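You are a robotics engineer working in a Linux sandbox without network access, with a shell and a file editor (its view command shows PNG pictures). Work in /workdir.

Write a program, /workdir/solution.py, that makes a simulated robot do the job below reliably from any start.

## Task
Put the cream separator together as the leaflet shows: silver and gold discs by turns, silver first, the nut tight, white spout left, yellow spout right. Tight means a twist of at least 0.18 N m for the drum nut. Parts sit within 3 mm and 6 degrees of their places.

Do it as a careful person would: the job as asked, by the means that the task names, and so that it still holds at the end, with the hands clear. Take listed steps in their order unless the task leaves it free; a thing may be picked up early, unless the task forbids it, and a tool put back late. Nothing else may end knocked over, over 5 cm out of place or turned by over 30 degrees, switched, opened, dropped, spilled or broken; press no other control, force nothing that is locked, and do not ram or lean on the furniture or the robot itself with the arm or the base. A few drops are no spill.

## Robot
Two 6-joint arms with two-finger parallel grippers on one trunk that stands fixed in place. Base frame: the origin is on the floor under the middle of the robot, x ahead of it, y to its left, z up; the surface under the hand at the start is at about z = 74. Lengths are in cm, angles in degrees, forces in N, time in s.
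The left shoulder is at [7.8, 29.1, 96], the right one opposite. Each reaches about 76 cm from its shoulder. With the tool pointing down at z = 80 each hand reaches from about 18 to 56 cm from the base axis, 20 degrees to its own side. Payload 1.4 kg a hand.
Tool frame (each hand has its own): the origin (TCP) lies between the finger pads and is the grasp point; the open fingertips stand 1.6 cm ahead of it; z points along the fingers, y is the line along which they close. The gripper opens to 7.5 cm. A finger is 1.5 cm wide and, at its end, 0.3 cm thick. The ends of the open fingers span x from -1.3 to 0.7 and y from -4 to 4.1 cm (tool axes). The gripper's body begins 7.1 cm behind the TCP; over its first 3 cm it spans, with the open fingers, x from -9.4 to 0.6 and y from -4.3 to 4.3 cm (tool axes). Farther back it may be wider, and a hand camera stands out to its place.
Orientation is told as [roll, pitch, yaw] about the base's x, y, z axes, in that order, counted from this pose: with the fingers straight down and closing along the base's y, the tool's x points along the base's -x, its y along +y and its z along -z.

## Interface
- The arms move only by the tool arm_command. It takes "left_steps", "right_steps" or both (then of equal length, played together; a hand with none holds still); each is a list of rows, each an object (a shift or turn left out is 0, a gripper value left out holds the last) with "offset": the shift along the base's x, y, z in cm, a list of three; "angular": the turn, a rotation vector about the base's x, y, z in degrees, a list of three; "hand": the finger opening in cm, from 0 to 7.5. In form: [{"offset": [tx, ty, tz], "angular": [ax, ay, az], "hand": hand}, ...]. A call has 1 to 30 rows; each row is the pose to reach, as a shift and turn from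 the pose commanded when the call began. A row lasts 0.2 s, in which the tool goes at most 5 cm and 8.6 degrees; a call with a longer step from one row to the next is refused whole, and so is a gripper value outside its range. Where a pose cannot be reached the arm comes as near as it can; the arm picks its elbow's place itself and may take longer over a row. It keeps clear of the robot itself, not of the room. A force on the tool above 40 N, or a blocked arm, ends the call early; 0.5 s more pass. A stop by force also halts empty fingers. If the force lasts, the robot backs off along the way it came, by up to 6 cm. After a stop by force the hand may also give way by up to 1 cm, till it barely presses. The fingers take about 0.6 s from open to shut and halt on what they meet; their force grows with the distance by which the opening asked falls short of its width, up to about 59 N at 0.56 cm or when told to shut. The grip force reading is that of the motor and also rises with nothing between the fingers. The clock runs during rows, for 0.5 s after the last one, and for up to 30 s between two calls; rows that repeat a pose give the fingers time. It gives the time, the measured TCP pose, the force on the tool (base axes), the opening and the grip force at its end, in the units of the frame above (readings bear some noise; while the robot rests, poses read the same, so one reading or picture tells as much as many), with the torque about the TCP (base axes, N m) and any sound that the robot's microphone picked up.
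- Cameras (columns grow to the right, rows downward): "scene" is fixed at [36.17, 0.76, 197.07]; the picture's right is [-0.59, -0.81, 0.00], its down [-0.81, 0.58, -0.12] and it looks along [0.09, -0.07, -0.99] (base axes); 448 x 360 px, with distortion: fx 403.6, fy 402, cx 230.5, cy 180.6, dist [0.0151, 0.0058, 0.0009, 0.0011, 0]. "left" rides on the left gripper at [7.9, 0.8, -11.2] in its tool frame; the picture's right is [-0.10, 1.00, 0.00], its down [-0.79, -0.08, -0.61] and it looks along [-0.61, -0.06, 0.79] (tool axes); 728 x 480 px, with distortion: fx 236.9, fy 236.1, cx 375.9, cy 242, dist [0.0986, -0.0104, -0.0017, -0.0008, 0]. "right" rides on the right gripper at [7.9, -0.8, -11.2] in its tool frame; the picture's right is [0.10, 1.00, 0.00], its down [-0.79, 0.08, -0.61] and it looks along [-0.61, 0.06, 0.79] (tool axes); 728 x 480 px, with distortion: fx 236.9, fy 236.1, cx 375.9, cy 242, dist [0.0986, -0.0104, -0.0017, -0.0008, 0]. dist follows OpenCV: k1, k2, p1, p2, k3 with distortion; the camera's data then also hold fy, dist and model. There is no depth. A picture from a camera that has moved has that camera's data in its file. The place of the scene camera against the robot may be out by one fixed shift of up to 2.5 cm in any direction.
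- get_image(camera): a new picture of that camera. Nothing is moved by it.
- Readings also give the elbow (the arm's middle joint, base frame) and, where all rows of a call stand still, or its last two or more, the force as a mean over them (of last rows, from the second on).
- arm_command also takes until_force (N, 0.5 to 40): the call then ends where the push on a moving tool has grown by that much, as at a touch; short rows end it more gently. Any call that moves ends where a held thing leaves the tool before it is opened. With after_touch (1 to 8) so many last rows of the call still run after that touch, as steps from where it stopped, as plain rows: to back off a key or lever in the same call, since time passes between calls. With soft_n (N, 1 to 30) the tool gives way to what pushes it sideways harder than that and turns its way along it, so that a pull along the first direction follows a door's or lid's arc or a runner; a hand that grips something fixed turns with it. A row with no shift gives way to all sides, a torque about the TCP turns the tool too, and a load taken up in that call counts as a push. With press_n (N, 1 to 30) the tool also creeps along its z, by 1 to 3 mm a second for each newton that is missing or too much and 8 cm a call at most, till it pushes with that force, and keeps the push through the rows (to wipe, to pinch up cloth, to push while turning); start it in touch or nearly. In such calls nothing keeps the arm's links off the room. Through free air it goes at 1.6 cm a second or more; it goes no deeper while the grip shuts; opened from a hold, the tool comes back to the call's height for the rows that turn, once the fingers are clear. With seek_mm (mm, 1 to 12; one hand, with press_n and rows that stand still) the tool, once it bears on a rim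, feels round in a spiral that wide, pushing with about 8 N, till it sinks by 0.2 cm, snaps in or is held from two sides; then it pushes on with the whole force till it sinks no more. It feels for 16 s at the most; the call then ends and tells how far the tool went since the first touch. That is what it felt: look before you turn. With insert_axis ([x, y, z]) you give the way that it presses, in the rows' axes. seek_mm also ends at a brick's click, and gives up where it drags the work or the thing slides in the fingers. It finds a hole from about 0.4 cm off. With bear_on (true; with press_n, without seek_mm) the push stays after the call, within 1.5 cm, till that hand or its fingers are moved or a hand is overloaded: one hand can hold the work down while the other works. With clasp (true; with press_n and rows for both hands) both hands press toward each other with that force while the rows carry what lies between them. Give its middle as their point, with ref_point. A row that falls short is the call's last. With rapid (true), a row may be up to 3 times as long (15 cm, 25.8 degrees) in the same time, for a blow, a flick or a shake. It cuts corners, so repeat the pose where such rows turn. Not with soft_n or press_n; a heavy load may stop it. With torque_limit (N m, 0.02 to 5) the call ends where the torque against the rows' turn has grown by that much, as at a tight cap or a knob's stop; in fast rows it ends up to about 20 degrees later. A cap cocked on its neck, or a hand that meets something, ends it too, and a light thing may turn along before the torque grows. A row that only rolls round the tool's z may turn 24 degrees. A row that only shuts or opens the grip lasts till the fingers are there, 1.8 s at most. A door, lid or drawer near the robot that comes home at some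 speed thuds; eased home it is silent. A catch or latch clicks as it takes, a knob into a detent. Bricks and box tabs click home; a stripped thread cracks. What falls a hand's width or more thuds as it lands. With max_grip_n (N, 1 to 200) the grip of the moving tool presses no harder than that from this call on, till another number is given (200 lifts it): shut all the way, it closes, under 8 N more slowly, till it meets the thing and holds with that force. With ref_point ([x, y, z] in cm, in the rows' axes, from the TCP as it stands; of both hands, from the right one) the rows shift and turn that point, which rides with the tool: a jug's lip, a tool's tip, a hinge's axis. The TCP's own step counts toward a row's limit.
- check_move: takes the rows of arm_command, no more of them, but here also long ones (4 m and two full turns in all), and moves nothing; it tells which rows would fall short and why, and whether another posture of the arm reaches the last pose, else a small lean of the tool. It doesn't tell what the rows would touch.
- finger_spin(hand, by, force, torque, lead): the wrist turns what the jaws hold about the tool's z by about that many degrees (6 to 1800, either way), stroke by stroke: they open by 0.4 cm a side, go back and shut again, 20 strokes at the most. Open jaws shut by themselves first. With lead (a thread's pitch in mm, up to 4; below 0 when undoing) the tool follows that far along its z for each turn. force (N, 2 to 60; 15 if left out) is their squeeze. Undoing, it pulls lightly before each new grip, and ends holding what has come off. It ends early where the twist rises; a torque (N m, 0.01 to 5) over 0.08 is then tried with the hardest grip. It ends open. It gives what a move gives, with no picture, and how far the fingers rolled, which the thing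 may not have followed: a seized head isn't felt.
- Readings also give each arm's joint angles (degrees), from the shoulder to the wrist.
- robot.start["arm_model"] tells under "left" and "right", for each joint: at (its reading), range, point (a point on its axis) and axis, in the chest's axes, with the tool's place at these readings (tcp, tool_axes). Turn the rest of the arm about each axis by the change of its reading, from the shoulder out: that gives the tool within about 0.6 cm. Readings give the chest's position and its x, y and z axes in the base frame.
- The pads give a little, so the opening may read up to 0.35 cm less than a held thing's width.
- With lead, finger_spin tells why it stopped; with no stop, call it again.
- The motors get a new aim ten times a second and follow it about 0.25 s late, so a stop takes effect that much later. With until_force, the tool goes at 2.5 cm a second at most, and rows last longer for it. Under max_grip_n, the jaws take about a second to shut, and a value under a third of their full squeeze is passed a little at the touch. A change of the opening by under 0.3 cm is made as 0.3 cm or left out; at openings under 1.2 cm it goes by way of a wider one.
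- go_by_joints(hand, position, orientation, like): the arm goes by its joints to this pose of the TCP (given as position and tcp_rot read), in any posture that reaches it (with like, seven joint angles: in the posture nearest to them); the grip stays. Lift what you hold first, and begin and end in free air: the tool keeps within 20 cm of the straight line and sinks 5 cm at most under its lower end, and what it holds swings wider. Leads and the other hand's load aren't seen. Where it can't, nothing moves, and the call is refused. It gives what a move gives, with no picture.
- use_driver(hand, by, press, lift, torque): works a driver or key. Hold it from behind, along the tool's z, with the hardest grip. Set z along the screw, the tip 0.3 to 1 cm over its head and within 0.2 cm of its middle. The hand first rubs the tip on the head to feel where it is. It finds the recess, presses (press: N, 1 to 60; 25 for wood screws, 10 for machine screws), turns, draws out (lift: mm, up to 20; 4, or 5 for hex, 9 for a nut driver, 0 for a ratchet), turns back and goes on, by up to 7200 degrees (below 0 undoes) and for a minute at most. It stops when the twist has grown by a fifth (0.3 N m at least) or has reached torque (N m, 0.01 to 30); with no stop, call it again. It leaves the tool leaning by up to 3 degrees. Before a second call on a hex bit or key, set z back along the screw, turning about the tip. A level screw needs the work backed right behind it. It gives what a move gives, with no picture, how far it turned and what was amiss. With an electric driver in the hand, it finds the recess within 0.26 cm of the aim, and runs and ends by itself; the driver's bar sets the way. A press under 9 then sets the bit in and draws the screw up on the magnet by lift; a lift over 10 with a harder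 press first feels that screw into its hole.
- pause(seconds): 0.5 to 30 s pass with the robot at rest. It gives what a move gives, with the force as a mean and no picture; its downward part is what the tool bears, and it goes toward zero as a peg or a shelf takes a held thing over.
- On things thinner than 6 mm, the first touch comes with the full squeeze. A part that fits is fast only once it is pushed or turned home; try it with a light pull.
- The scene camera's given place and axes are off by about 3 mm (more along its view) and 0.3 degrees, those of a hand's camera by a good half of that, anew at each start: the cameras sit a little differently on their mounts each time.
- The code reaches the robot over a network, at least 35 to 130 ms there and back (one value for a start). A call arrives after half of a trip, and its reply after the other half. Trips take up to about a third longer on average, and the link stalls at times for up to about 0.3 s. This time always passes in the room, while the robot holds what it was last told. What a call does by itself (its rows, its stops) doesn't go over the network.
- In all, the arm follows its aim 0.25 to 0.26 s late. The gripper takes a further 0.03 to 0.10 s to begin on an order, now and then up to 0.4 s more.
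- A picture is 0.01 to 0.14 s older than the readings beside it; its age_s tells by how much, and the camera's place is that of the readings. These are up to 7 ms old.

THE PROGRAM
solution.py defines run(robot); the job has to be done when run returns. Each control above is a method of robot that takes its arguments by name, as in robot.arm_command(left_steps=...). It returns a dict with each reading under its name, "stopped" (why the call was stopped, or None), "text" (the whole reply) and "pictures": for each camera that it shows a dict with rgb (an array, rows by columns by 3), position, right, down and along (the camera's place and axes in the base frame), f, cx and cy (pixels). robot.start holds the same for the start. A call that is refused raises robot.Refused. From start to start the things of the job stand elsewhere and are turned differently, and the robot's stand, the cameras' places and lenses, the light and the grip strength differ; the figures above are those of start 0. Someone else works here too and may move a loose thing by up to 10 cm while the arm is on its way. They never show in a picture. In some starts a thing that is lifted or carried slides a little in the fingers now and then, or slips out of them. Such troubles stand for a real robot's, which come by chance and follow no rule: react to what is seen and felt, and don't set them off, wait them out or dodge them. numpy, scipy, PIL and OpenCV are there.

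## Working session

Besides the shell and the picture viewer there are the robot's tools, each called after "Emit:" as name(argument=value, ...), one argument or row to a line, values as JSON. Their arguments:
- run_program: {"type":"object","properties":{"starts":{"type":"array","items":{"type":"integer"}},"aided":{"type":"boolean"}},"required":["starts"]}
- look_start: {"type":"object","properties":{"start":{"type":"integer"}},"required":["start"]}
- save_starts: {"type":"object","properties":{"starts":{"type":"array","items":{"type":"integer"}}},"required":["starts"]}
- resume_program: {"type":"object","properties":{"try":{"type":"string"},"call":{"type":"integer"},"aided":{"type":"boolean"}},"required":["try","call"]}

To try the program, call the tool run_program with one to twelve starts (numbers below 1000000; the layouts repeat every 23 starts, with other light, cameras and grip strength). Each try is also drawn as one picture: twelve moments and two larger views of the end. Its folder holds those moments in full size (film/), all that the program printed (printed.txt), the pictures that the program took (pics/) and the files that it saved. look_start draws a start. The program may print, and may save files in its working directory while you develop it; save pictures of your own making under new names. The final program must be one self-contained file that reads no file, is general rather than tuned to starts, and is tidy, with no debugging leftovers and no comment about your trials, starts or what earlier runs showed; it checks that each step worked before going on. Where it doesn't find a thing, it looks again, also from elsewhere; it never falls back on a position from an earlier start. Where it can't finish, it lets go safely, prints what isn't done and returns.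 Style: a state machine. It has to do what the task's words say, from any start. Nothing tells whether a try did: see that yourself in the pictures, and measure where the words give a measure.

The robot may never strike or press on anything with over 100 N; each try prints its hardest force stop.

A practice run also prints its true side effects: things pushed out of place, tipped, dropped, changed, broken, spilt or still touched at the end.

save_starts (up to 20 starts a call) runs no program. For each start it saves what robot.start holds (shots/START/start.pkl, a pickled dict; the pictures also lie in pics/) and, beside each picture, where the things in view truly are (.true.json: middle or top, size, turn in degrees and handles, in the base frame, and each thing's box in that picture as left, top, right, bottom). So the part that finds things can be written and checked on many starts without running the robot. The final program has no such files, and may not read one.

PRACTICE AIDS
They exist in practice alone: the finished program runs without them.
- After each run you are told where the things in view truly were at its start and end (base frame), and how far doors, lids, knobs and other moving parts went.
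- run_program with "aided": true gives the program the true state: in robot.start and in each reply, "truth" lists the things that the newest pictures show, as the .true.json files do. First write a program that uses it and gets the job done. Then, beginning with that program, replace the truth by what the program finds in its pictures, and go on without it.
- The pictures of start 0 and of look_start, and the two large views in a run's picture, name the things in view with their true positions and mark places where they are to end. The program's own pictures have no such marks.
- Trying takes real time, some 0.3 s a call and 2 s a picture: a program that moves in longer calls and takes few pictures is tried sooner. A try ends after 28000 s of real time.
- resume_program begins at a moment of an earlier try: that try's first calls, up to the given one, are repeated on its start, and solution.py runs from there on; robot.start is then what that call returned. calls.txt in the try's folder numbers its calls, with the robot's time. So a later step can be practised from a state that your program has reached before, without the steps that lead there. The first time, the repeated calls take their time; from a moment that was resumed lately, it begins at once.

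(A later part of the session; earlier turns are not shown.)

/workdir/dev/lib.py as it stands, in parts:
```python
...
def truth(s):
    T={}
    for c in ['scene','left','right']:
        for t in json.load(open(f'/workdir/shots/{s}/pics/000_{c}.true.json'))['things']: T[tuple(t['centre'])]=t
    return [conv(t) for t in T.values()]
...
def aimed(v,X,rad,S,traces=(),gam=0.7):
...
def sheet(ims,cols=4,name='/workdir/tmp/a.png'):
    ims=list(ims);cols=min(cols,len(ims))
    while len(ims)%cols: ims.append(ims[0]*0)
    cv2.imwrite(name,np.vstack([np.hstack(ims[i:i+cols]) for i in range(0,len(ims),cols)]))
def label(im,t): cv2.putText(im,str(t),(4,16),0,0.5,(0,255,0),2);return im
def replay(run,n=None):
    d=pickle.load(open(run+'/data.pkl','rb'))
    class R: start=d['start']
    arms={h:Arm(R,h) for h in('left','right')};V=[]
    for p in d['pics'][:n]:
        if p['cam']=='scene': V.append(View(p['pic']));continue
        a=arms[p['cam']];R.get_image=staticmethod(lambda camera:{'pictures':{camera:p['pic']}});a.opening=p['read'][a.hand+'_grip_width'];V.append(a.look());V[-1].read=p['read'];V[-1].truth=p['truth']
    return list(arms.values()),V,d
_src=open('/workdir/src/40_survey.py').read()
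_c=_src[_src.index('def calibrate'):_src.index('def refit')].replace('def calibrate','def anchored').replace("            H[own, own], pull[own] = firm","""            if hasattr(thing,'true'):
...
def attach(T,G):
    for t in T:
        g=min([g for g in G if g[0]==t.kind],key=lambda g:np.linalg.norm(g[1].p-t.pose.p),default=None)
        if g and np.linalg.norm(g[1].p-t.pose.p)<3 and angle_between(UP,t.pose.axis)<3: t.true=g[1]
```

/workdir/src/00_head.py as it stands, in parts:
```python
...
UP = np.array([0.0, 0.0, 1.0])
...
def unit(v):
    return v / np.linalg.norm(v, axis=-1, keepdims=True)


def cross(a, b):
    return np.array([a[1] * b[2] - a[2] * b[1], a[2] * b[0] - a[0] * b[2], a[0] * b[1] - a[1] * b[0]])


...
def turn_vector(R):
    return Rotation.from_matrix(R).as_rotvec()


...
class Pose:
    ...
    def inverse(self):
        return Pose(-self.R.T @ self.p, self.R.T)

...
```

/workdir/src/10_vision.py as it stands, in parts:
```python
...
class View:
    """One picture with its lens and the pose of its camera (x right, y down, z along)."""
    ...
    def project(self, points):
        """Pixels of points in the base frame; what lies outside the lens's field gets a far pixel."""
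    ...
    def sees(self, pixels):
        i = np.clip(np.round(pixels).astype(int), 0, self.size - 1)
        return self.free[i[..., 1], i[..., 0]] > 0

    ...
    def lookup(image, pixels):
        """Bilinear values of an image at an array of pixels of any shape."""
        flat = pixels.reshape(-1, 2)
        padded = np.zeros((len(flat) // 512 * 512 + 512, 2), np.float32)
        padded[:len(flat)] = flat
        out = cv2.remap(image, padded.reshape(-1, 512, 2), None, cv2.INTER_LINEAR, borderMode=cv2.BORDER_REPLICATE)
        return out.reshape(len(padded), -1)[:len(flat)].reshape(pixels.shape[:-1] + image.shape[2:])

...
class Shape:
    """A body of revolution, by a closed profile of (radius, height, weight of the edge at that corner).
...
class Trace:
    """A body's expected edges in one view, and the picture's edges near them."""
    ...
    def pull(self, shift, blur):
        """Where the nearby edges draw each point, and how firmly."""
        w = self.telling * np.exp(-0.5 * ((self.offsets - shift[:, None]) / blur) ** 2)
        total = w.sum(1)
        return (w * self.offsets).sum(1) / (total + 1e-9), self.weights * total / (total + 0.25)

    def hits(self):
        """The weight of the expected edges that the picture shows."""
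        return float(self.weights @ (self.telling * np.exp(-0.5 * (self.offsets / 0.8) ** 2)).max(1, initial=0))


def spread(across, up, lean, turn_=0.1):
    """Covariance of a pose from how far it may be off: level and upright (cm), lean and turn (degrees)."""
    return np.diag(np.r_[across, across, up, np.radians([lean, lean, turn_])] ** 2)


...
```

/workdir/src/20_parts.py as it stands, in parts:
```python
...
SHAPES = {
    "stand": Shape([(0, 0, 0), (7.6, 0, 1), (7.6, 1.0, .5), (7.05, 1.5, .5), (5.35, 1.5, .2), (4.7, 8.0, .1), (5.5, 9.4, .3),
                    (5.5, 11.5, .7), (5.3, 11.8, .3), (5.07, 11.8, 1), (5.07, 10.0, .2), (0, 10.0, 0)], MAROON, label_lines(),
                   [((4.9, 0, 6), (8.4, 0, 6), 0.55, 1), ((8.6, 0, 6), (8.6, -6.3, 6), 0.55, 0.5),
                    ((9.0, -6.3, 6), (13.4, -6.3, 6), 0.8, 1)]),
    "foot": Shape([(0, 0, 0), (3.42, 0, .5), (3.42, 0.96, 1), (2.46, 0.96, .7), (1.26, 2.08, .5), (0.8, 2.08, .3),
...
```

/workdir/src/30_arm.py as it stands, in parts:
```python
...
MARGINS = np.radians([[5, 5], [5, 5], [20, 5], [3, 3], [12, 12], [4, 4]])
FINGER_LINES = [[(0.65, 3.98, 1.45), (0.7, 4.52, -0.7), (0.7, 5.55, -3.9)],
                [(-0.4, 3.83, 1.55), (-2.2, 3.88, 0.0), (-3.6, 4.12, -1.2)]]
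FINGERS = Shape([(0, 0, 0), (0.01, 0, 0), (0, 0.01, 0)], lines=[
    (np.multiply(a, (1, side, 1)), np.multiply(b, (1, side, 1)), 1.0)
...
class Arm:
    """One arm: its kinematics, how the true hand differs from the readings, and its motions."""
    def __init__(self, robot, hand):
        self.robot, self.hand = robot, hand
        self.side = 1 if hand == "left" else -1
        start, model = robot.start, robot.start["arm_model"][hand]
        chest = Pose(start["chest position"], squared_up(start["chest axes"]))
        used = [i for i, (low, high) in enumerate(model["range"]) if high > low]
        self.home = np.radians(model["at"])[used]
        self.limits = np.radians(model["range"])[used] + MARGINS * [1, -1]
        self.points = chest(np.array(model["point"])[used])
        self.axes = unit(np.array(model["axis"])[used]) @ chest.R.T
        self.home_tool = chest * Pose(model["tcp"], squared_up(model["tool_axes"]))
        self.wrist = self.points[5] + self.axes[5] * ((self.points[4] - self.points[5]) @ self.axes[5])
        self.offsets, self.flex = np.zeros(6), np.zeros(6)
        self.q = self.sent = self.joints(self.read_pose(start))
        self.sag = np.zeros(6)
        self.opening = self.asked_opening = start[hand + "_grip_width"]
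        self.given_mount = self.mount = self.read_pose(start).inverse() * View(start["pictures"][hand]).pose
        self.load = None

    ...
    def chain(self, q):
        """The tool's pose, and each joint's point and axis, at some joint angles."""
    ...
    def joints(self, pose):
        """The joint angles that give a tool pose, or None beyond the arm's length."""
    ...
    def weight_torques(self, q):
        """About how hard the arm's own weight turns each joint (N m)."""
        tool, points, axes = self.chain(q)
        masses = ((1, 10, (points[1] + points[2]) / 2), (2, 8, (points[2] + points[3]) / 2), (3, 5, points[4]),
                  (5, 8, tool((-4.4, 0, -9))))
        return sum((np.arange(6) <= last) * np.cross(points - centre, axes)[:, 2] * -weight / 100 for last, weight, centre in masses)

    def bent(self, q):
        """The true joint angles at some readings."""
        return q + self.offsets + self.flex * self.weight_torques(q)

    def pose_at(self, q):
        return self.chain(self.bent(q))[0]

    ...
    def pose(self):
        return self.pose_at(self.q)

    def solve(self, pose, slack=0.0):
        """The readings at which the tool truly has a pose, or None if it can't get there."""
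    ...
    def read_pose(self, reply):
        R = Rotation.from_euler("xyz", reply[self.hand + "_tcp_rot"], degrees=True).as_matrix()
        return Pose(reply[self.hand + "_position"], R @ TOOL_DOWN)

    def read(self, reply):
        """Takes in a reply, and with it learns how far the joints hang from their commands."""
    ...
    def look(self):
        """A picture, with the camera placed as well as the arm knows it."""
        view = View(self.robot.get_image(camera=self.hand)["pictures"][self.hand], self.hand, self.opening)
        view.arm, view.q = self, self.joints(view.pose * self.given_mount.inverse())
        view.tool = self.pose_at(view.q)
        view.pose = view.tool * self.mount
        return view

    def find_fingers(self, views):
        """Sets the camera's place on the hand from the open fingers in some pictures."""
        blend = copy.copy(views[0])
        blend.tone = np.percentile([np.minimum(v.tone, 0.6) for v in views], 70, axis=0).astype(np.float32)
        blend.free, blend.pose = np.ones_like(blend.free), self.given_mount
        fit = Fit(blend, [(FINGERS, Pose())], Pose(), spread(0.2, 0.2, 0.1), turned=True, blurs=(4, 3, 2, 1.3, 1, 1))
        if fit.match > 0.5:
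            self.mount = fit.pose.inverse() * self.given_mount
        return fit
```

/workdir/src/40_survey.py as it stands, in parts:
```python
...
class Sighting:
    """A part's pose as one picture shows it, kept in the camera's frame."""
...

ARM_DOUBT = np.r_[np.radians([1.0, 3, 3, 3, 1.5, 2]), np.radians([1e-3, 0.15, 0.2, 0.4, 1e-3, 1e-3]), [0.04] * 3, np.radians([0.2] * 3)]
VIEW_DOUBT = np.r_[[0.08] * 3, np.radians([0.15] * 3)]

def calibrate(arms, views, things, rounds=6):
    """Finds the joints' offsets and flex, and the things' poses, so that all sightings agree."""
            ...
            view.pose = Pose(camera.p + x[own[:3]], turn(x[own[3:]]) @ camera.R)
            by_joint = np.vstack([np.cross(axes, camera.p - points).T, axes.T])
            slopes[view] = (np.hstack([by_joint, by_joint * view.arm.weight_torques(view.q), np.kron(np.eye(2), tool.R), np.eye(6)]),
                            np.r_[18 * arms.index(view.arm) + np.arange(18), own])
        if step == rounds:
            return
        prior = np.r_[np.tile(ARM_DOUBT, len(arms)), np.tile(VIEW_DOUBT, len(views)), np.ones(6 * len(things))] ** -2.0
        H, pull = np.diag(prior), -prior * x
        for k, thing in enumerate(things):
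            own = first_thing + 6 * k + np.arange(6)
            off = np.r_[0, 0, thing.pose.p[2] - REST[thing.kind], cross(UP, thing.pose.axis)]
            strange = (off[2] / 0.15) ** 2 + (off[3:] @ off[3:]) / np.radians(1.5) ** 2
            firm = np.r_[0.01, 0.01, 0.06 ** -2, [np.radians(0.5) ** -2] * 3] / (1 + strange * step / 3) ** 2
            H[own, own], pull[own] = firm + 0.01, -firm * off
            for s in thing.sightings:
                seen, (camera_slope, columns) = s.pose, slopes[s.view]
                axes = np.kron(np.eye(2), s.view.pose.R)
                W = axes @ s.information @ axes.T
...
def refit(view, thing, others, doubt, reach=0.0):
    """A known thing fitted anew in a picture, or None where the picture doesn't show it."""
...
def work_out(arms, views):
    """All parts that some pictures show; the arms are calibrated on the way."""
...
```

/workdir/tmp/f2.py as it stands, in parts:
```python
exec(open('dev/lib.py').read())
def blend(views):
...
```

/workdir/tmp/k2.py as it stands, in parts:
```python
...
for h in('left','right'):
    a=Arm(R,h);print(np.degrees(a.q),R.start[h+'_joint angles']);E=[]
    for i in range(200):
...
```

```bash
cd /workdir; cat > tmp/f3.py <<'E'
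exec(open('dev/lib.py').read())
np.set_printoptions(precision=2)
for s in (1,):
    arms,V,d=replay(f'runs/010_start{s}')
    for a in arms[:1]:
        q0=a.q
        for p in d['pics']:
            if p['cam']!=a.hand: continue
            m=a.read_pose(p['read']).inverse()*View(p['pic']).pose
            q=a.joints(a.read_pose(p['read']));qr=np.array(p['read'][a.hand+'_joint angles'])[[0,1,3,4,5,6]]
            qc=a.joints(View(p['pic']).pose*a.given_mount.inverse())
            print(m.p,np.degrees(turn_vector(m.R@a.given_mount.R.T)),'dq',np.degrees(q-q0).round(0),'cam-read',np.degrees(qc-q),'ik-joint',np.degrees(q)-qr);q0=q
print([k for k in d['log'][2][2]], d['log'][2][2]['text'][:900])
E
python3 tmp/f3.py
```

```text
[  7.89   0.91 -11.05] [-0.01 -0.05  0.  ] dq [  3.  -1.   5.  -9.   1. -14.] cam-read [ 0.02 -0.09  0.13 -0.09  0.02  0.01] ik-joint [ 0.08  0.03  0.08 -0.01  0.05  0.08]
[  7.87   0.88 -11.07] [ 0.02 -0.02  0.01] dq [-28.   4.   0.  -4.  -1.   1.] cam-read [ 0.07 -0.03  0.01  0.   -0.01  0.06] ik-joint [-0.02  0.01 -0.06  0.05  0.07  0.07]
[  7.82   0.83 -11.07] [ 0.   -0.03 -0.02] dq [-10.  -3.   8. -16.  -1.  44.] cam-read [ 0.06  0.15 -0.25  0.07  0.04  0.08] ik-joint [-0.02  0.02 -0.04  0.02  0.03 -0.01]
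[  7.9    0.84 -11.1 ] [-0.08 -0.01 -0.01] dq [  9.  12. -15.  -7.   2. -45.] cam-read [ 0.12 -0.11  0.13 -0.02  0.13  0.11] ik-joint [ 0.03 -0.    0.09 -0.1  -0.07  0.02]
[  7.98   0.82 -11.09] [-0.06  0.02 -0.04] dq [ 22.   1.   9. -14.   1. -31.] cam-read [ 0.02 -0.29  0.54 -0.27  0.08  0.06] ik-joint [-0.03 -0.04  0.15 -0.1  -0.04 -0.04]
[  8.01   0.81 -11.06] [-0.05 -0.03 -0.07] dq [  6.  -2.   0.  21.  -1. -23.] cam-read [-0.1  -0.38  0.58 -0.26 -0.02 -0.03] ik-joint [ 0.04  0.03  0.01  0.   -0.02 -0.01]
[  7.91   0.92 -11.11] [-0.03  0.04 -0.02] dq [  3.   4.  -8. -18.  -2.  78.] cam-read [ 0.02 -0.11  0.14  0.02  0.02  0.03] ik-joint [ 0.02 -0.06  0.07 -0.08  0.08  0.08]
[  7.99   0.88 -11.12] [-0.05  0.02 -0.01] dq [ 24.  -1. -10.  22.   2. -25.] cam-read [ 0.05 -0.33  0.47 -0.11  0.07  0.06] ik-joint [ 0.03 -0.04  0.05 -0.13 -0.06 -0.  ]
[  8.05   0.83 -11.16] [ 0.01  0.   -0.  ] dq [  7.   1.   9. -27.  12.  -8.] cam-read [ 0.1  -0.46  0.8  -0.32  0.05  0.09] ik-joint [-0.03 -0.02  0.06 -0.06  0.1   0.05]
['stopped', 'text', 'taken'] taken
```

```bash
cd /workdir; cat > tmp/f3.py <<'E'
exec(open('dev/lib.py').read())
np.set_printoptions(precision=3)
for s in range(4):
    arms,V,d=replay(f'runs/010_start{s}')
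    for a in arms:
        A=[];b=[];c=[]
        for p in d['pics']:
            if p['cam']!=a.hand: continue
            T=a.read_pose(p['read']);C=View(p['pic']).pose;A.append(np.c_[T.R,np.eye(3)]);b.append(C.p-T.p)
            c.append(a.chain(np.radians(p['read'][a.hand+'_joint angles'])[[0,1,3,4,5,6]])[0].p-T.p)
        A=np.vstack(A);b=np.concatenate(b);x=np.linalg.lstsq(A,b,rcond=None)[0];print(s,a.hand,x,(A@x-b).std(),np.mean(c,0),np.std(c,0))
E
python3 tmp/f3.py
```

```text
0 left [  7.891   0.778 -11.254   0.06    0.06   -0.154] 0.01810907126054649 [-0.002 -0.005 -0.005] [0.025 0.032 0.033]
0 right [  7.902  -0.784 -11.227   0.035  -0.06   -0.004] 0.0164007882410367 [-0.021 -0.004 -0.008] [0.025 0.016 0.025]
1 left [  7.888   0.777 -11.247   0.03    0.107  -0.167] 0.016079272005586395 [0.002 0.006 0.01 ] [0.018 0.032 0.026]
1 right [  7.9    -0.788 -11.224   0.074  -0.055  -0.01 ] 0.010646736507878413 [ 0.012 -0.006  0.02 ] [0.022 0.021 0.031]
2 left [  7.897   0.763 -11.244  -0.058  -0.045  -0.108] 0.01588688662008709 [ 0.005 -0.015  0.011] [0.016 0.028 0.021]
2 right [  7.885  -0.771 -11.26   -0.018   0.059  -0.043] 0.012174624299555181 [-0.021 -0.011 -0.003] [0.019 0.025 0.013]
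3 left [  7.896   0.772 -11.242  -0.084  -0.053  -0.115] 0.013839327454881943 [-0.006 -0.017 -0.02 ] [0.025 0.027 0.026]
3 right [  7.882  -0.763 -11.284  -0.011   0.061  -0.059] 0.013963734545636852 [-0.019 -0.007 -0.022] [0.016 0.016 0.017]
```

```bash
cd /workdir; python3 - <<'E'
s=open('src/30_arm.py').read()
a=s.index('FINGER_LINES =');b=s.index('FINGERS = ')
s=s[:a]+'''FINGER_LINES = [[(0.49, 4.12, 1.53), (0.54, 4.53, -1.02), (0.54, 5.69, -3.82)],
                [(-0.56, 3.81, 1.63), (-2.17, 3.89, 0.24), (-3.76, 4.06, -1.12)]]
'''+s[b:]
s=s.replace('''        view.arm, view.q = self, self.joints(view.pose * self.given_mount.inverse())
        view.tool = self.pose_at(view.q)
        view.pose = view.tool * self.mount
''','''        view.arm, view.q, view.pose = self, self.q, self.pose * self.mount
''')
s=s.replace("self.given_mount = self.mount =","self.mount =").replace("self.given_mount","self.mount")
s=s.replace("spread(0.2, 0.2, 0.1)","spread(0.25, 0.25, 0.05, 0.05)")
open('src/30_arm.py','w').write(s)
s=open('src/40_survey.py').read()
s=s.replace('''        for k, thing in enumerate(things):
            own = first_thing''','''        for arm in arms:
            own = [view for view in views if view.arm is arm]
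            for view in own:
                true, points, axes = arm.chain(arm.bent(view.q))
                J = np.cross(axes, true.p - points).T
                J, columns = np.hstack([J, J * arm.weight_torques(view.q)]), slopes[view][1][:12]
                H[np.ix_(columns, columns)] += J.T @ J / len(own) / TIP_DOUBT ** 2
                pull[columns] -= J.T @ (true.p - arm.chain(view.q)[0].p) / len(own) / TIP_DOUBT ** 2
        for k, thing in enumerate(things):
            own = first_thing''')
s=s.replace("VIEW_DOUBT = np","TIP_DOUBT = 0.15\nVIEW_DOUBT = np").replace("[0.04] * 3","[0.03] * 3")
open('src/40_survey.py','w').write(s)
E
cat >> dev/lib.py <<'E'
def geofit(items,shape,fixed=(),blur=1.,free=0.):
    # items (view,pose,hiders); ties equal coordinates; per-item free shift with sd `free`
    pr=shape.profile;idx={};M=np.array([[idx.setdefault(('r',r),len(idx)),idx.setdefault(('z',z),len(idx))] for r,z,w in pr]);keys=list(idx);n=len(keys)
    H=np.diag([1e8 if k[1]==0 or k in fixed else 100. for k in keys]);g=np.zeros(n);ms=[]
    for v,P,hd in items:
        t=Trace(v,shape,P,2.5*blur+.5,hd)
        if len(t.weights)<15: continue
        ms.append(t.hits()/t.weights.sum())
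        G=np.zeros((len(t.weights),n));i0=np.floor(t.places).astype(int);u=t.places-i0;i1=(i0+1)%len(M)
        rad=unit(P.inverse()(t.points)*[1,1,0])@P.R.T;jr=(rad*t.slope).sum(1);jz=t.slope@P.axis;ar=np.arange(len(u))
        for ii,ww in((i0,1-u),(i1,u)): np.add.at(G,(ar,M[ii,0]),ww*jr);np.add.at(G,(ar,M[ii,1]),ww*jz)
        m,w=t.pull(np.zeros(len(u)),blur);w=w/np.maximum(t.weights,.05)*(t.weights>0)/blur**2;J=np.c_[G,t.slope];A=J.T@(J*w[:,None]);b=J.T@(w*m)
        K=A[:n,n:]@np.linalg.inv(A[n:,n:]+np.eye(3)/max(free,1e-4)**2);H+=A[:n,:n]-K@A[n:,:n];g+=b[:n]-K@b[n:]
    x=np.linalg.solve(H,g);pr=pr.copy();pr[:,:2]+=x[M];return Shape(pr,shape.colour),np.mean(ms)
def evidence(items,shape,px=45,pad=.5,zmin=-.7):
    r=np.arange(0.2,shape.radius+pad,1/px);z=np.arange(shape.height+pad,zmin,-1/px);r,z=np.meshgrid(r,z)
    acc=np.zeros(r.shape);cnt=np.zeros(r.shape)+3
    for v,P,*_ in items:
        gx,gy=(cv2.Sobel(v.tone,cv2.CV_32F,*d,scale=1.5/8) for d in((1,0),(0,1)))
        T=np.dstack([(gx*gx).sum(2),(gx*gy).sum(2),(gy*gy).sum(2)])/((v.tone[...,0]+.3)**2)[...,None]
        wv=(15/np.linalg.norm(v.pose.p-P.p))**2
        for a in np.random.rand()+np.arange(0,6.28,.2):
            c,s=np.cos(a),np.sin(a);X=P(np.dstack([r*c,r*s,z])[::3,::3]);uv=v.project(X)
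            t=v.project(X+P.R@[-.02*s,.02*c,0])-uv;t/=np.linalg.norm(t,axis=2,keepdims=True)+1e-9
            ok=v.sees(uv)
            if ok.mean()<.8: continue
            big=lambda m:cv2.warpAffine(m.astype(np.float32),np.array([[3,0,0],[0,3,0.]]),r.shape[::-1],borderMode=cv2.BORDER_REPLICATE)
            uv=big(uv);t=big(t);S=v.lookup(T,uv)
            gn=S[...,0]*t[...,1]**2-2*S[...,1]*t[...,0]*t[...,1]+S[...,2]*t[...,0]**2
            e=np.minimum(np.sqrt(np.maximum(2*gn-S[...,0]-S[...,2],0)),.25);ok=big(ok)
            acc+=wv*e*ok;cnt+=wv*ok
    e=(acc/cnt).astype(np.float32);e=e-0.7*cv2.GaussianBlur(e,(0,0),px/5);im=cv2.cvtColor((255*np.clip(e/e.max(),0,1)**.8).astype(np.uint8),cv2.COLOR_GRAY2BGR)
    f=lambda a,b:(int(round((a-.2)*px)),int(round((shape.height+pad-b)*px)))
    for a in np.arange(1,shape.radius+pad):
        for b in np.arange(0,shape.height+pad): cv2.circle(im,f(a,b),1,(0,200,0),-1)
    for a,b,w in shape.profile: cv2.circle(im,f(a,b),2,(255,0,255) if w else (255,128,0),-1)
    return im
def padcat(ims):
    H=max(i.shape[0] for i in ims);return np.hstack([np.pad(i,((H-i.shape[0],0),(0,4),(0,0)),constant_values=60) for i in ims])
def rows(R,name='/workdir/tmp/a.png'):
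    W=max(r.shape[1] for r in R);cv2.imwrite(name,np.vstack([np.pad(r,((0,0),(0,W-r.shape[1]),(0,0))) for r in R]))
def strip(V):
    for v in V:
        for k in('hues','grain'): v.__dict__.pop(k,None)
        v.likenesses={}
E
cat > tmp/g1.py <<'E'
exec(open('dev/lib.py').read())
cv2.setNumThreads(1)
for s in map(int,sys.argv[1:]):
    d=pickle.load(open(f'runs/008_start{s}/data.pkl','rb'));st=pickle.load(open(f'shots/{s}/start.pkl','rb'))
    class R: start=st
    arms={h:Arm(R,h) for h in('left','right')};V=[]
    for p in d['pics'][4:]:
        a=arms[p['cam']];R.get_image=staticmethod(lambda camera:{'pictures':{camera:p['pic']}});a.q=a.joints(a.read_pose(p['read']));V.append(a.look())
    arms=list(arms.values())
    for a in arms: a.find_fingers([v for v in V if v.arm is a]);a.robot=None
    T=work_out(arms,V);attach(T,truth(s));print(s,[(t.kind,(t.pose.p-t.true.p).round(1).tolist()) for t in T if hasattr(t,'true') and t.kind in('stand','hood','white','chamber')])
    for i in range(2):
        anchored(arms,V,T,5)
        for t in T: t.sightings=[Sighting(t.kind,f) for f in [refit(v,t,T,spread(.4,.4,1.5)) for v in V] if f]
    anchored(arms,V,T,5);strip(V);pickle.dump((arms,V,T),open(f'tmp/g{s}.pkl','wb'))
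    print([(t.kind,len(t.sightings),t.pose.p.round(2).tolist()) for t in T if t.kind not in('gold','silver')])
E
export OMP_NUM_THREADS=1 OPENBLAS_NUM_THREADS=1; python3 tmp/g1.py 0 21 > tmp/o1 2>&1 & python3 tmp/g1.py 25 > tmp/o2 2>&1; wait; cat tmp/o1 tmp/o2
cat > tmp/g2.py <<'E'
exec(open('dev/lib.py').read())
S=[pickle.load(open(f'tmp/g{s}.pkl','rb')) for s in(0,21,25)];ims=[]
for k in('white','yellow','chamber','bowl','stand'):
    it=sorted([(s.view,s.pose,s.worth) for a,V,T in S for t in T if t.kind==k for s in t.sightings],key=lambda x:-x[2])
    for v,P,w in it[:12:3]:
        t=Trace(v,SHAPES[k],P,2);ims.append(label(aimed(v,P(SHAPES[k].middle),SHAPES[k].radius*1.25,400,[t.points[::2]]),f'{k} {t.hits()/t.weights.sum():.2f}'))
sheet(ims[:16],4)
E
python3 tmp/g2.py
```

```text
0 [('chamber', [1.1, -0.0, -0.2]), ('stand', [1.1, 0.1, -0.1]), ('white', [1.1, -0.1, 0.4])]
[('chamber', 28, [70.62, -31.08, 74.37]), ('stand', 34, [53.45, -9.25, 73.88]), ('yellow', 21, [52.11, -28.52, 74.84]), ('float', 8, [40.96, -27.06, 74.82]), ('neck', 5, [31.35, 21.63, 74.6]), ('hood', 15, [54.69, 16.16, 74.64]), ('plug', 3, [40.53, -35.01, 75.19]), ('foot', 19, [42.34, 14.53, 74.81]), ('nut', 9, [36.02, 36.22, 74.82]), ('white', 7, [39.94, -52.98, 75.23]), ('bowl', 16, [59.36, -57.6, 74.39])]
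21 [('chamber', [-1.1, -2.0, -0.2]), ('stand', [-0.6, -1.4, -0.0]), ('hood', [0.1, -1.0, -0.0]), ('white', [-2.0, -1.0, 0.4])]
[('chamber', 29, [67.87, -29.6, 74.66]), ('stand', 35, [55.22, -9.09, 73.94]), ('yellow', 20, [50.44, -30.15, 74.89]), ('neck', 6, [38.44, 29.84, 74.85]), ('plug', 8, [38.49, -36.02, 75.15]), ('hood', 24, [51.93, 12.26, 74.75]), ('float', 6, [34.96, -25.49, 74.79]), ('foot', 10, [34.06, 19.32, 74.86]), ('nut', 10, [37.7, 39.06, 74.88]), ('white', 7, [36.88, -53.94, 75.07]), ('bowl', 15, [62.87, -58.1, 74.42])]
25 [('chamber', [-0.4, -1.8, 0.1]), ('stand', [0.3, -1.3, 0.0]), ('hood', [0.7, -0.8, -0.0]), ('white', [-1.0, -1.0, 0.6])]
[('chamber', 28, [69.7, -32.69, 74.77]), ('stand', 35, [55.0, -8.13, 74.0]), ('yellow', 22, [51.55, -28.16, 75.07]), ('neck', 10, [36.45, 25.73, 74.85]), ('hood', 24, [51.64, 15.6, 74.74]), ('float', 9, [38.68, -25.4, 74.96]), ('plug', 6, [40.1, -34.83, 75.37]), ('foot', 14, [39.14, 10.39, 74.87]), ('nut', 8, [37.08, 33.81, 74.79]), ('white', 9, [42.26, -51.96, 75.41]), ('bowl', 15, [69.26, -57.26, 74.67])]
```

View /workdir/tmp/a.png

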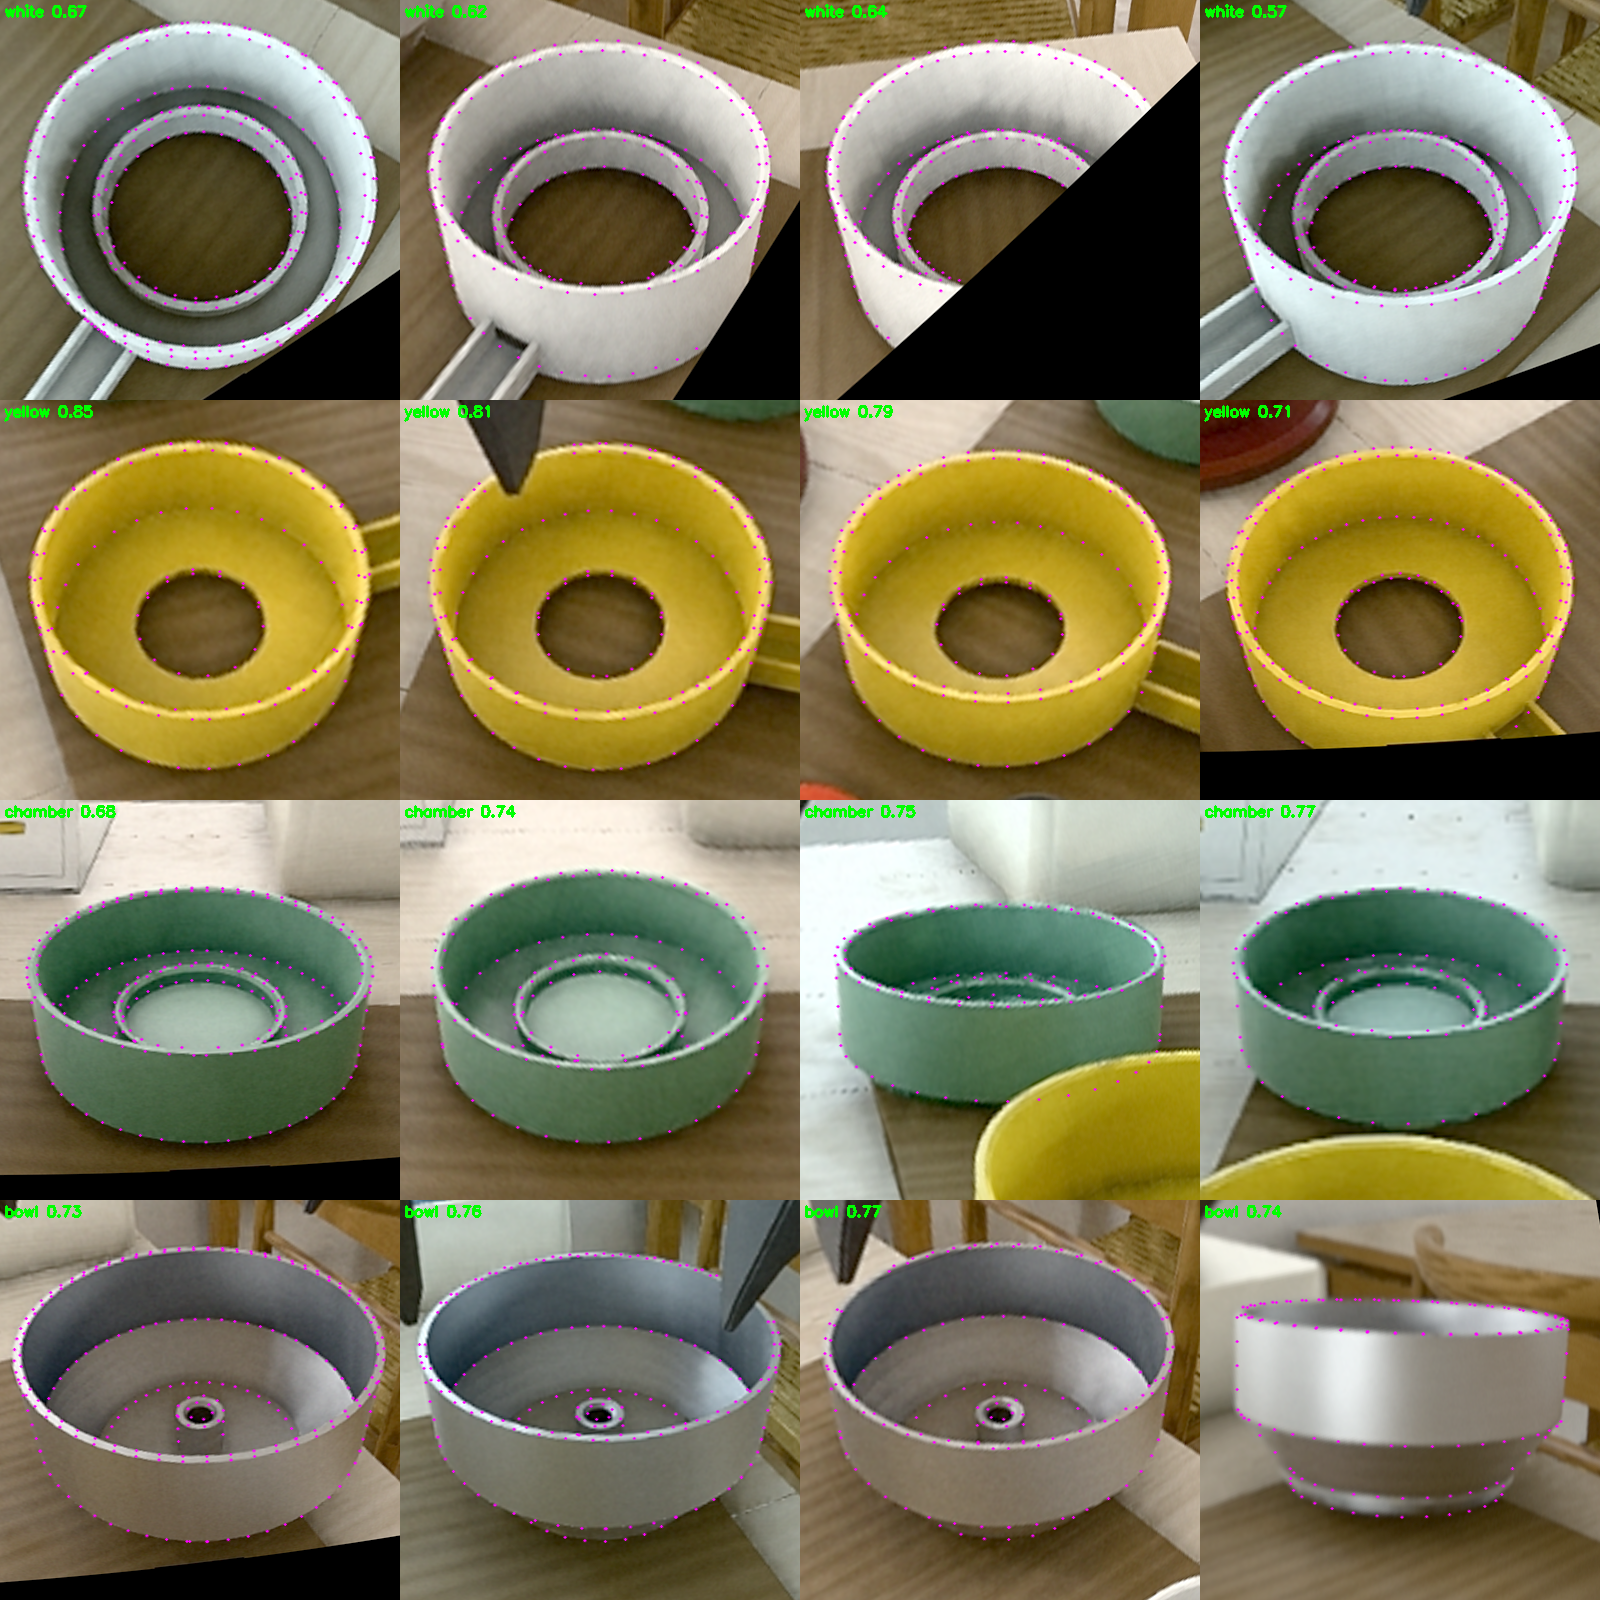

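```bash
cd /workdir; cat > tmp/c3.py <<'E'
exec(open('dev/lib.py').read())
def rep(arms,V,T,tag):
    TT=[t for t in T if hasattr(t,'true') and t.kind in('gold','silver','hood','stand','foot','yellow','chamber')]
    A=np.vstack([[[1,0,-t.true.p[1]],[0,1,t.true.p[0]-6]] for t in TT]);b=np.concatenate([(t.pose.p-t.true.p)[:2] for t in TT]);x=np.linalg.lstsq(A,b,rcond=None)[0]
    print(tag,'shift',x[:2],'yaw %.2f'%np.degrees(x[2]),'res %.2f'%(A@x-b).std(),end=' ')
    for a in arms:
        e=np.array([a.pose_at(v.q).p-a.chain(v.q)[0].p for v in V if v.arm is a])
        print(np.degrees(a.offsets).round(1),'tcp',e.mean(0).round(1),np.std([np.r_[(v.pose.p-(a.pose_at(v.q)*a.mount).p),np.degrees(turn_vector(v.pose.R@(a.pose_at(v.q)*a.mount).R.T))] for v in V if v.arm is a],0).reshape(2,3).mean(1),end=' ')
    print()
for s in(0,21,25):
    arms,V,T=pickle.load(open(f'tmp/g{s}.pkl','rb'));rep(arms,V,T,'anch')
    calibrate(arms,V,T,8);rep(arms,V,T,'free')
E
python3 tmp/c3.py; python3 - <<'E'
import pickle
for s in (0,2,3,21):
    st=pickle.load(open(f'/workdir/shots/{s}/start.pkl','rb'));print(st['chest position'],st['chest axes'][0])
E
```

```text
anch shift [ 0.23 -0.24] yaw 0.28 res 0.14 [-0.3 -1.1  1.3 -1.1 -0.5  1.8] tcp [ 0.1 -0.1  0.1] [0.06 0.12] [ 0.  -2.   2.6 -2.5  0.8  0.4] tcp [ 0.4 -0.2  0.4] [0.12 0.15] 
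free shift [ 0.8 -0. ] yaw 0.48 res 0.17 [-0.8 -0.4  0.1 -1.2 -0.5  1.4] tcp [0.5 0.3 0.1] [0.06 0.12] [ 0.3 -0.8  1.3 -2.6  0.7  0.5] tcp [0.9 0.1 0.5] [0.09 0.11] 
anch shift [-0.29  0.33] yaw -0.57 res 0.17 [ 0.4 -1.9  1.1 -1.4  0.6 -0.2] tcp [ 0.  -0.1  0.3] [0.09 0.15] [-0.5  2.5 -1.6  4.1 -0.   0.5] tcp [-0.8 -0.4 -0.6] [0.12 0.17] 
free shift [-0.4  0.3] yaw -1.60 res 0.17 [ 1.3 -0.7  0.2 -1.1  0.5 -0.3] tcp [ 0.3 -0.8  0.3] [0.07 0.13] [-1.6  1.1 -0.3  4.   0.1  0.4] tcp [-1.3 -1.1 -0.6] [0.08 0.12] 
anch shift [-0.05  0.09] yaw -0.24 res 0.14 [-0.6 -3.5  3.3 -3.6 -1.6  0.3] tcp [ 0.1 -0.   0.3] [0.12 0.17] [ 0.1  0.6 -0.   1.5  1.7  2.5] tcp [-0.2 -0.2 -0.1] [0.08 0.11] 
free shift [0.29 0.06] yaw -1.23 res 0.16 [ 0.1 -1.5  1.4 -3.5 -1.8  0.2] tcp [ 0.8 -0.7  0.3] [0.07 0.13] [-0.9  0.   0.5  1.3  1.7  2.4] tcp [-0.4 -0.9 -0. ] [0.07 0.11] 
[-0.01, 0.01, 96.0] [1.0, -0.0004, 0.0]
[-0.01, 0.01, 96.01] [1.0, -0.0004, 0.0]
[-0.01, 0.01, 95.99] [1.0, -0.0004, 0.0]
[-0.01, 0.01, 96.0] [1.0, 0.0, 0.0]
```

```bash
cd /workdir; cat > tmp/c4.py <<'E'
exec(open('dev/lib.py').read())
VIEW_DOUBT*=12;TIP_DOUBT=5
D=[]
for s in(0,21,25):
    arms,V,T=pickle.load(open(f'tmp/g{s}.pkl','rb'))
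    for t in T:
        if t.kind in('yellow','chamber') and hasattr(t,'true') and 0: pass
    anchored(arms,V,T,6)
    for a in arms:
        R=[];prev=a.home
        for v in V:
            if v.arm is not a: continue
            I=np.zeros((6,6));n=0
            for t in T:
                for g in t.sightings:
                    if g.view is v:
                        ax=np.kron(np.eye(2),v.pose.R);L=np.block([[np.eye(3),np.cross(g.pose.p-v.pose.p,np.eye(3))],[np.zeros((3,3)),np.eye(3)]]);W=ax@g.information@ax.T
                        W=np.linalg.inv(np.linalg.inv(W+1e-6*np.eye(6))+np.diag([.06**2]*3+[.005**2]*3));I+=L.T@W@L;n+=1
            C=np.linalg.inv(I+np.eye(6)*1e-3)+np.diag([.03**2]*3+[.001**2]*3);Wh=np.linalg.cholesky(np.linalg.inv(C)).T
            tool,P,A=a.chain(a.bent(v.q));cam=tool*a.mount
            e=np.r_[v.pose.p-cam.p,turn_vector(v.pose.R@cam.R.T)];J=np.vstack([np.cross(A,cam.p-P).T,A.T]);tq=a.weight_torques(v.q)
            sh=lambda d:np.r_[d,0,0,0][:,None];ro=lambda w,p:np.r_[np.cross(w,cam.p-p),w][:,None]
            rad=np.cross(A[1],UP)
            B=dict(off=J,flex=(J*tq)[:,1:4],mount=np.kron(np.eye(2),tool.R),shift=np.eye(6)[:,:3],tilt=np.hstack([ro(np.eye(3)[i],P[0]) for i in(0,1)]),
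              links=np.hstack([sh(unit(P[2]-P[1])),sh(unit(P[3]-P[2])),sh(tool.axis),sh(rad),sh(A[1])]),gain=J*(v.q-a.home),back=J*np.sign(v.q-prev),gback=J*np.sign(tq+1e-9)*[0,1,1,1,0,0],
              cyc=np.hstack([J*np.sin(v.q),J*np.cos(v.q)]),cyc2=np.hstack([J*np.sin(2*v.q),J*np.cos(2*v.q)]),skew=np.hstack([ro(rad,P[1]),ro(unit(P[2]-P[1]),P[2]),ro(unit(P[3]-P[2]),P[3])]))
            prev=v.q
            if n>2: R.append((Wh@e,{k:Wh@b for k,b in B.items()}))
        D.append((s,a,R))
np.set_printoptions(precision=2)
for extra in([],['shift'],['tilt'],['shift','tilt'],['links'],['gain'],['back'],['gback'],['cyc'],['cyc2'],['skew'],['shift','gain'],['shift','back'],['shift','tilt','links','gain','back','skew']):
    o=[]
    for s,a,R in D:
        A=np.vstack([np.hstack([B[k] for k in ['off','flex','mount']+extra]) for e,B in R]);b=np.concatenate([e for e,B in R])
        x,_,rk,_=np.linalg.lstsq(A,b,rcond=1e-6);o.append(np.sqrt(((A@x-b)**2).sum()/(len(b)-rk)))
        if extra==['shift']: print('   ',s,a.hand,x[15:],np.degrees(a.offsets+x[:6]))
    print(extra,np.array(o))
E
python3 tmp/c4.py
```

```text
[] [2.02 3.67 2.15 4.44 3.21 2.68]
    0 left [-0.65  0.29  0.14] [-0.06  0.53 -0.42 -1.5  -0.69  1.9 ]
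    0 right [-1.23 -0.52  0.13] [ 0.13 -0.07  0.84 -2.92  0.48  1.  ]
    21 left [-0.89  0.08 -0.06] [ 0.16  0.59 -0.73 -1.27  0.28  0.07]
    21 right [ 1.59 -0.62 -0.71] [-0.   -0.85  1.14  4.28  0.03  0.69]
    25 left [-1.27  0.42  0.61] [-0.6  -0.05  0.4  -4.23 -2.08  1.25]
    25 right [ 0.53 -0.61 -0.29] [ 0.42 -0.58  1.15  0.93  1.41  2.7 ]
['shift'] [1.22 1.57 1.22 1.56 1.43 1.85]
['tilt'] [1.86 3.62 2.08 3.84 2.9  2.57]
['shift', 'tilt'] [1.22 1.43 1.18 1.32 1.14 1.58]
['links'] [1.95 3.5  2.05 4.34 3.11 2.57]
['gain'] [1.34 2.45 1.27 3.21 1.9  2.55]
['back'] [2.01 3.62 2.16 4.01 3.22 2.55]
['gback'] [2.02 3.67 2.15 4.44 3.21 2.68]
['cyc'] [1.3  2.39 1.16 3.03 1.83 2.34]
['cyc2'] [1.28 2.42 1.13 3.07 1.81 2.36]
['skew'] [2.   3.7  2.14 4.47 3.13 2.7 ]
['shift', 'gain'] [1.09 1.51 1.06 1.55 1.32 1.8 ]
['shift', 'back'] [1.08 1.45 1.14 1.41 1.32 1.73]
['shift', 'tilt', 'links', 'gain', 'back', 'skew'] [0.93 1.14 0.91 0.98 0.91 1.3 ]
```

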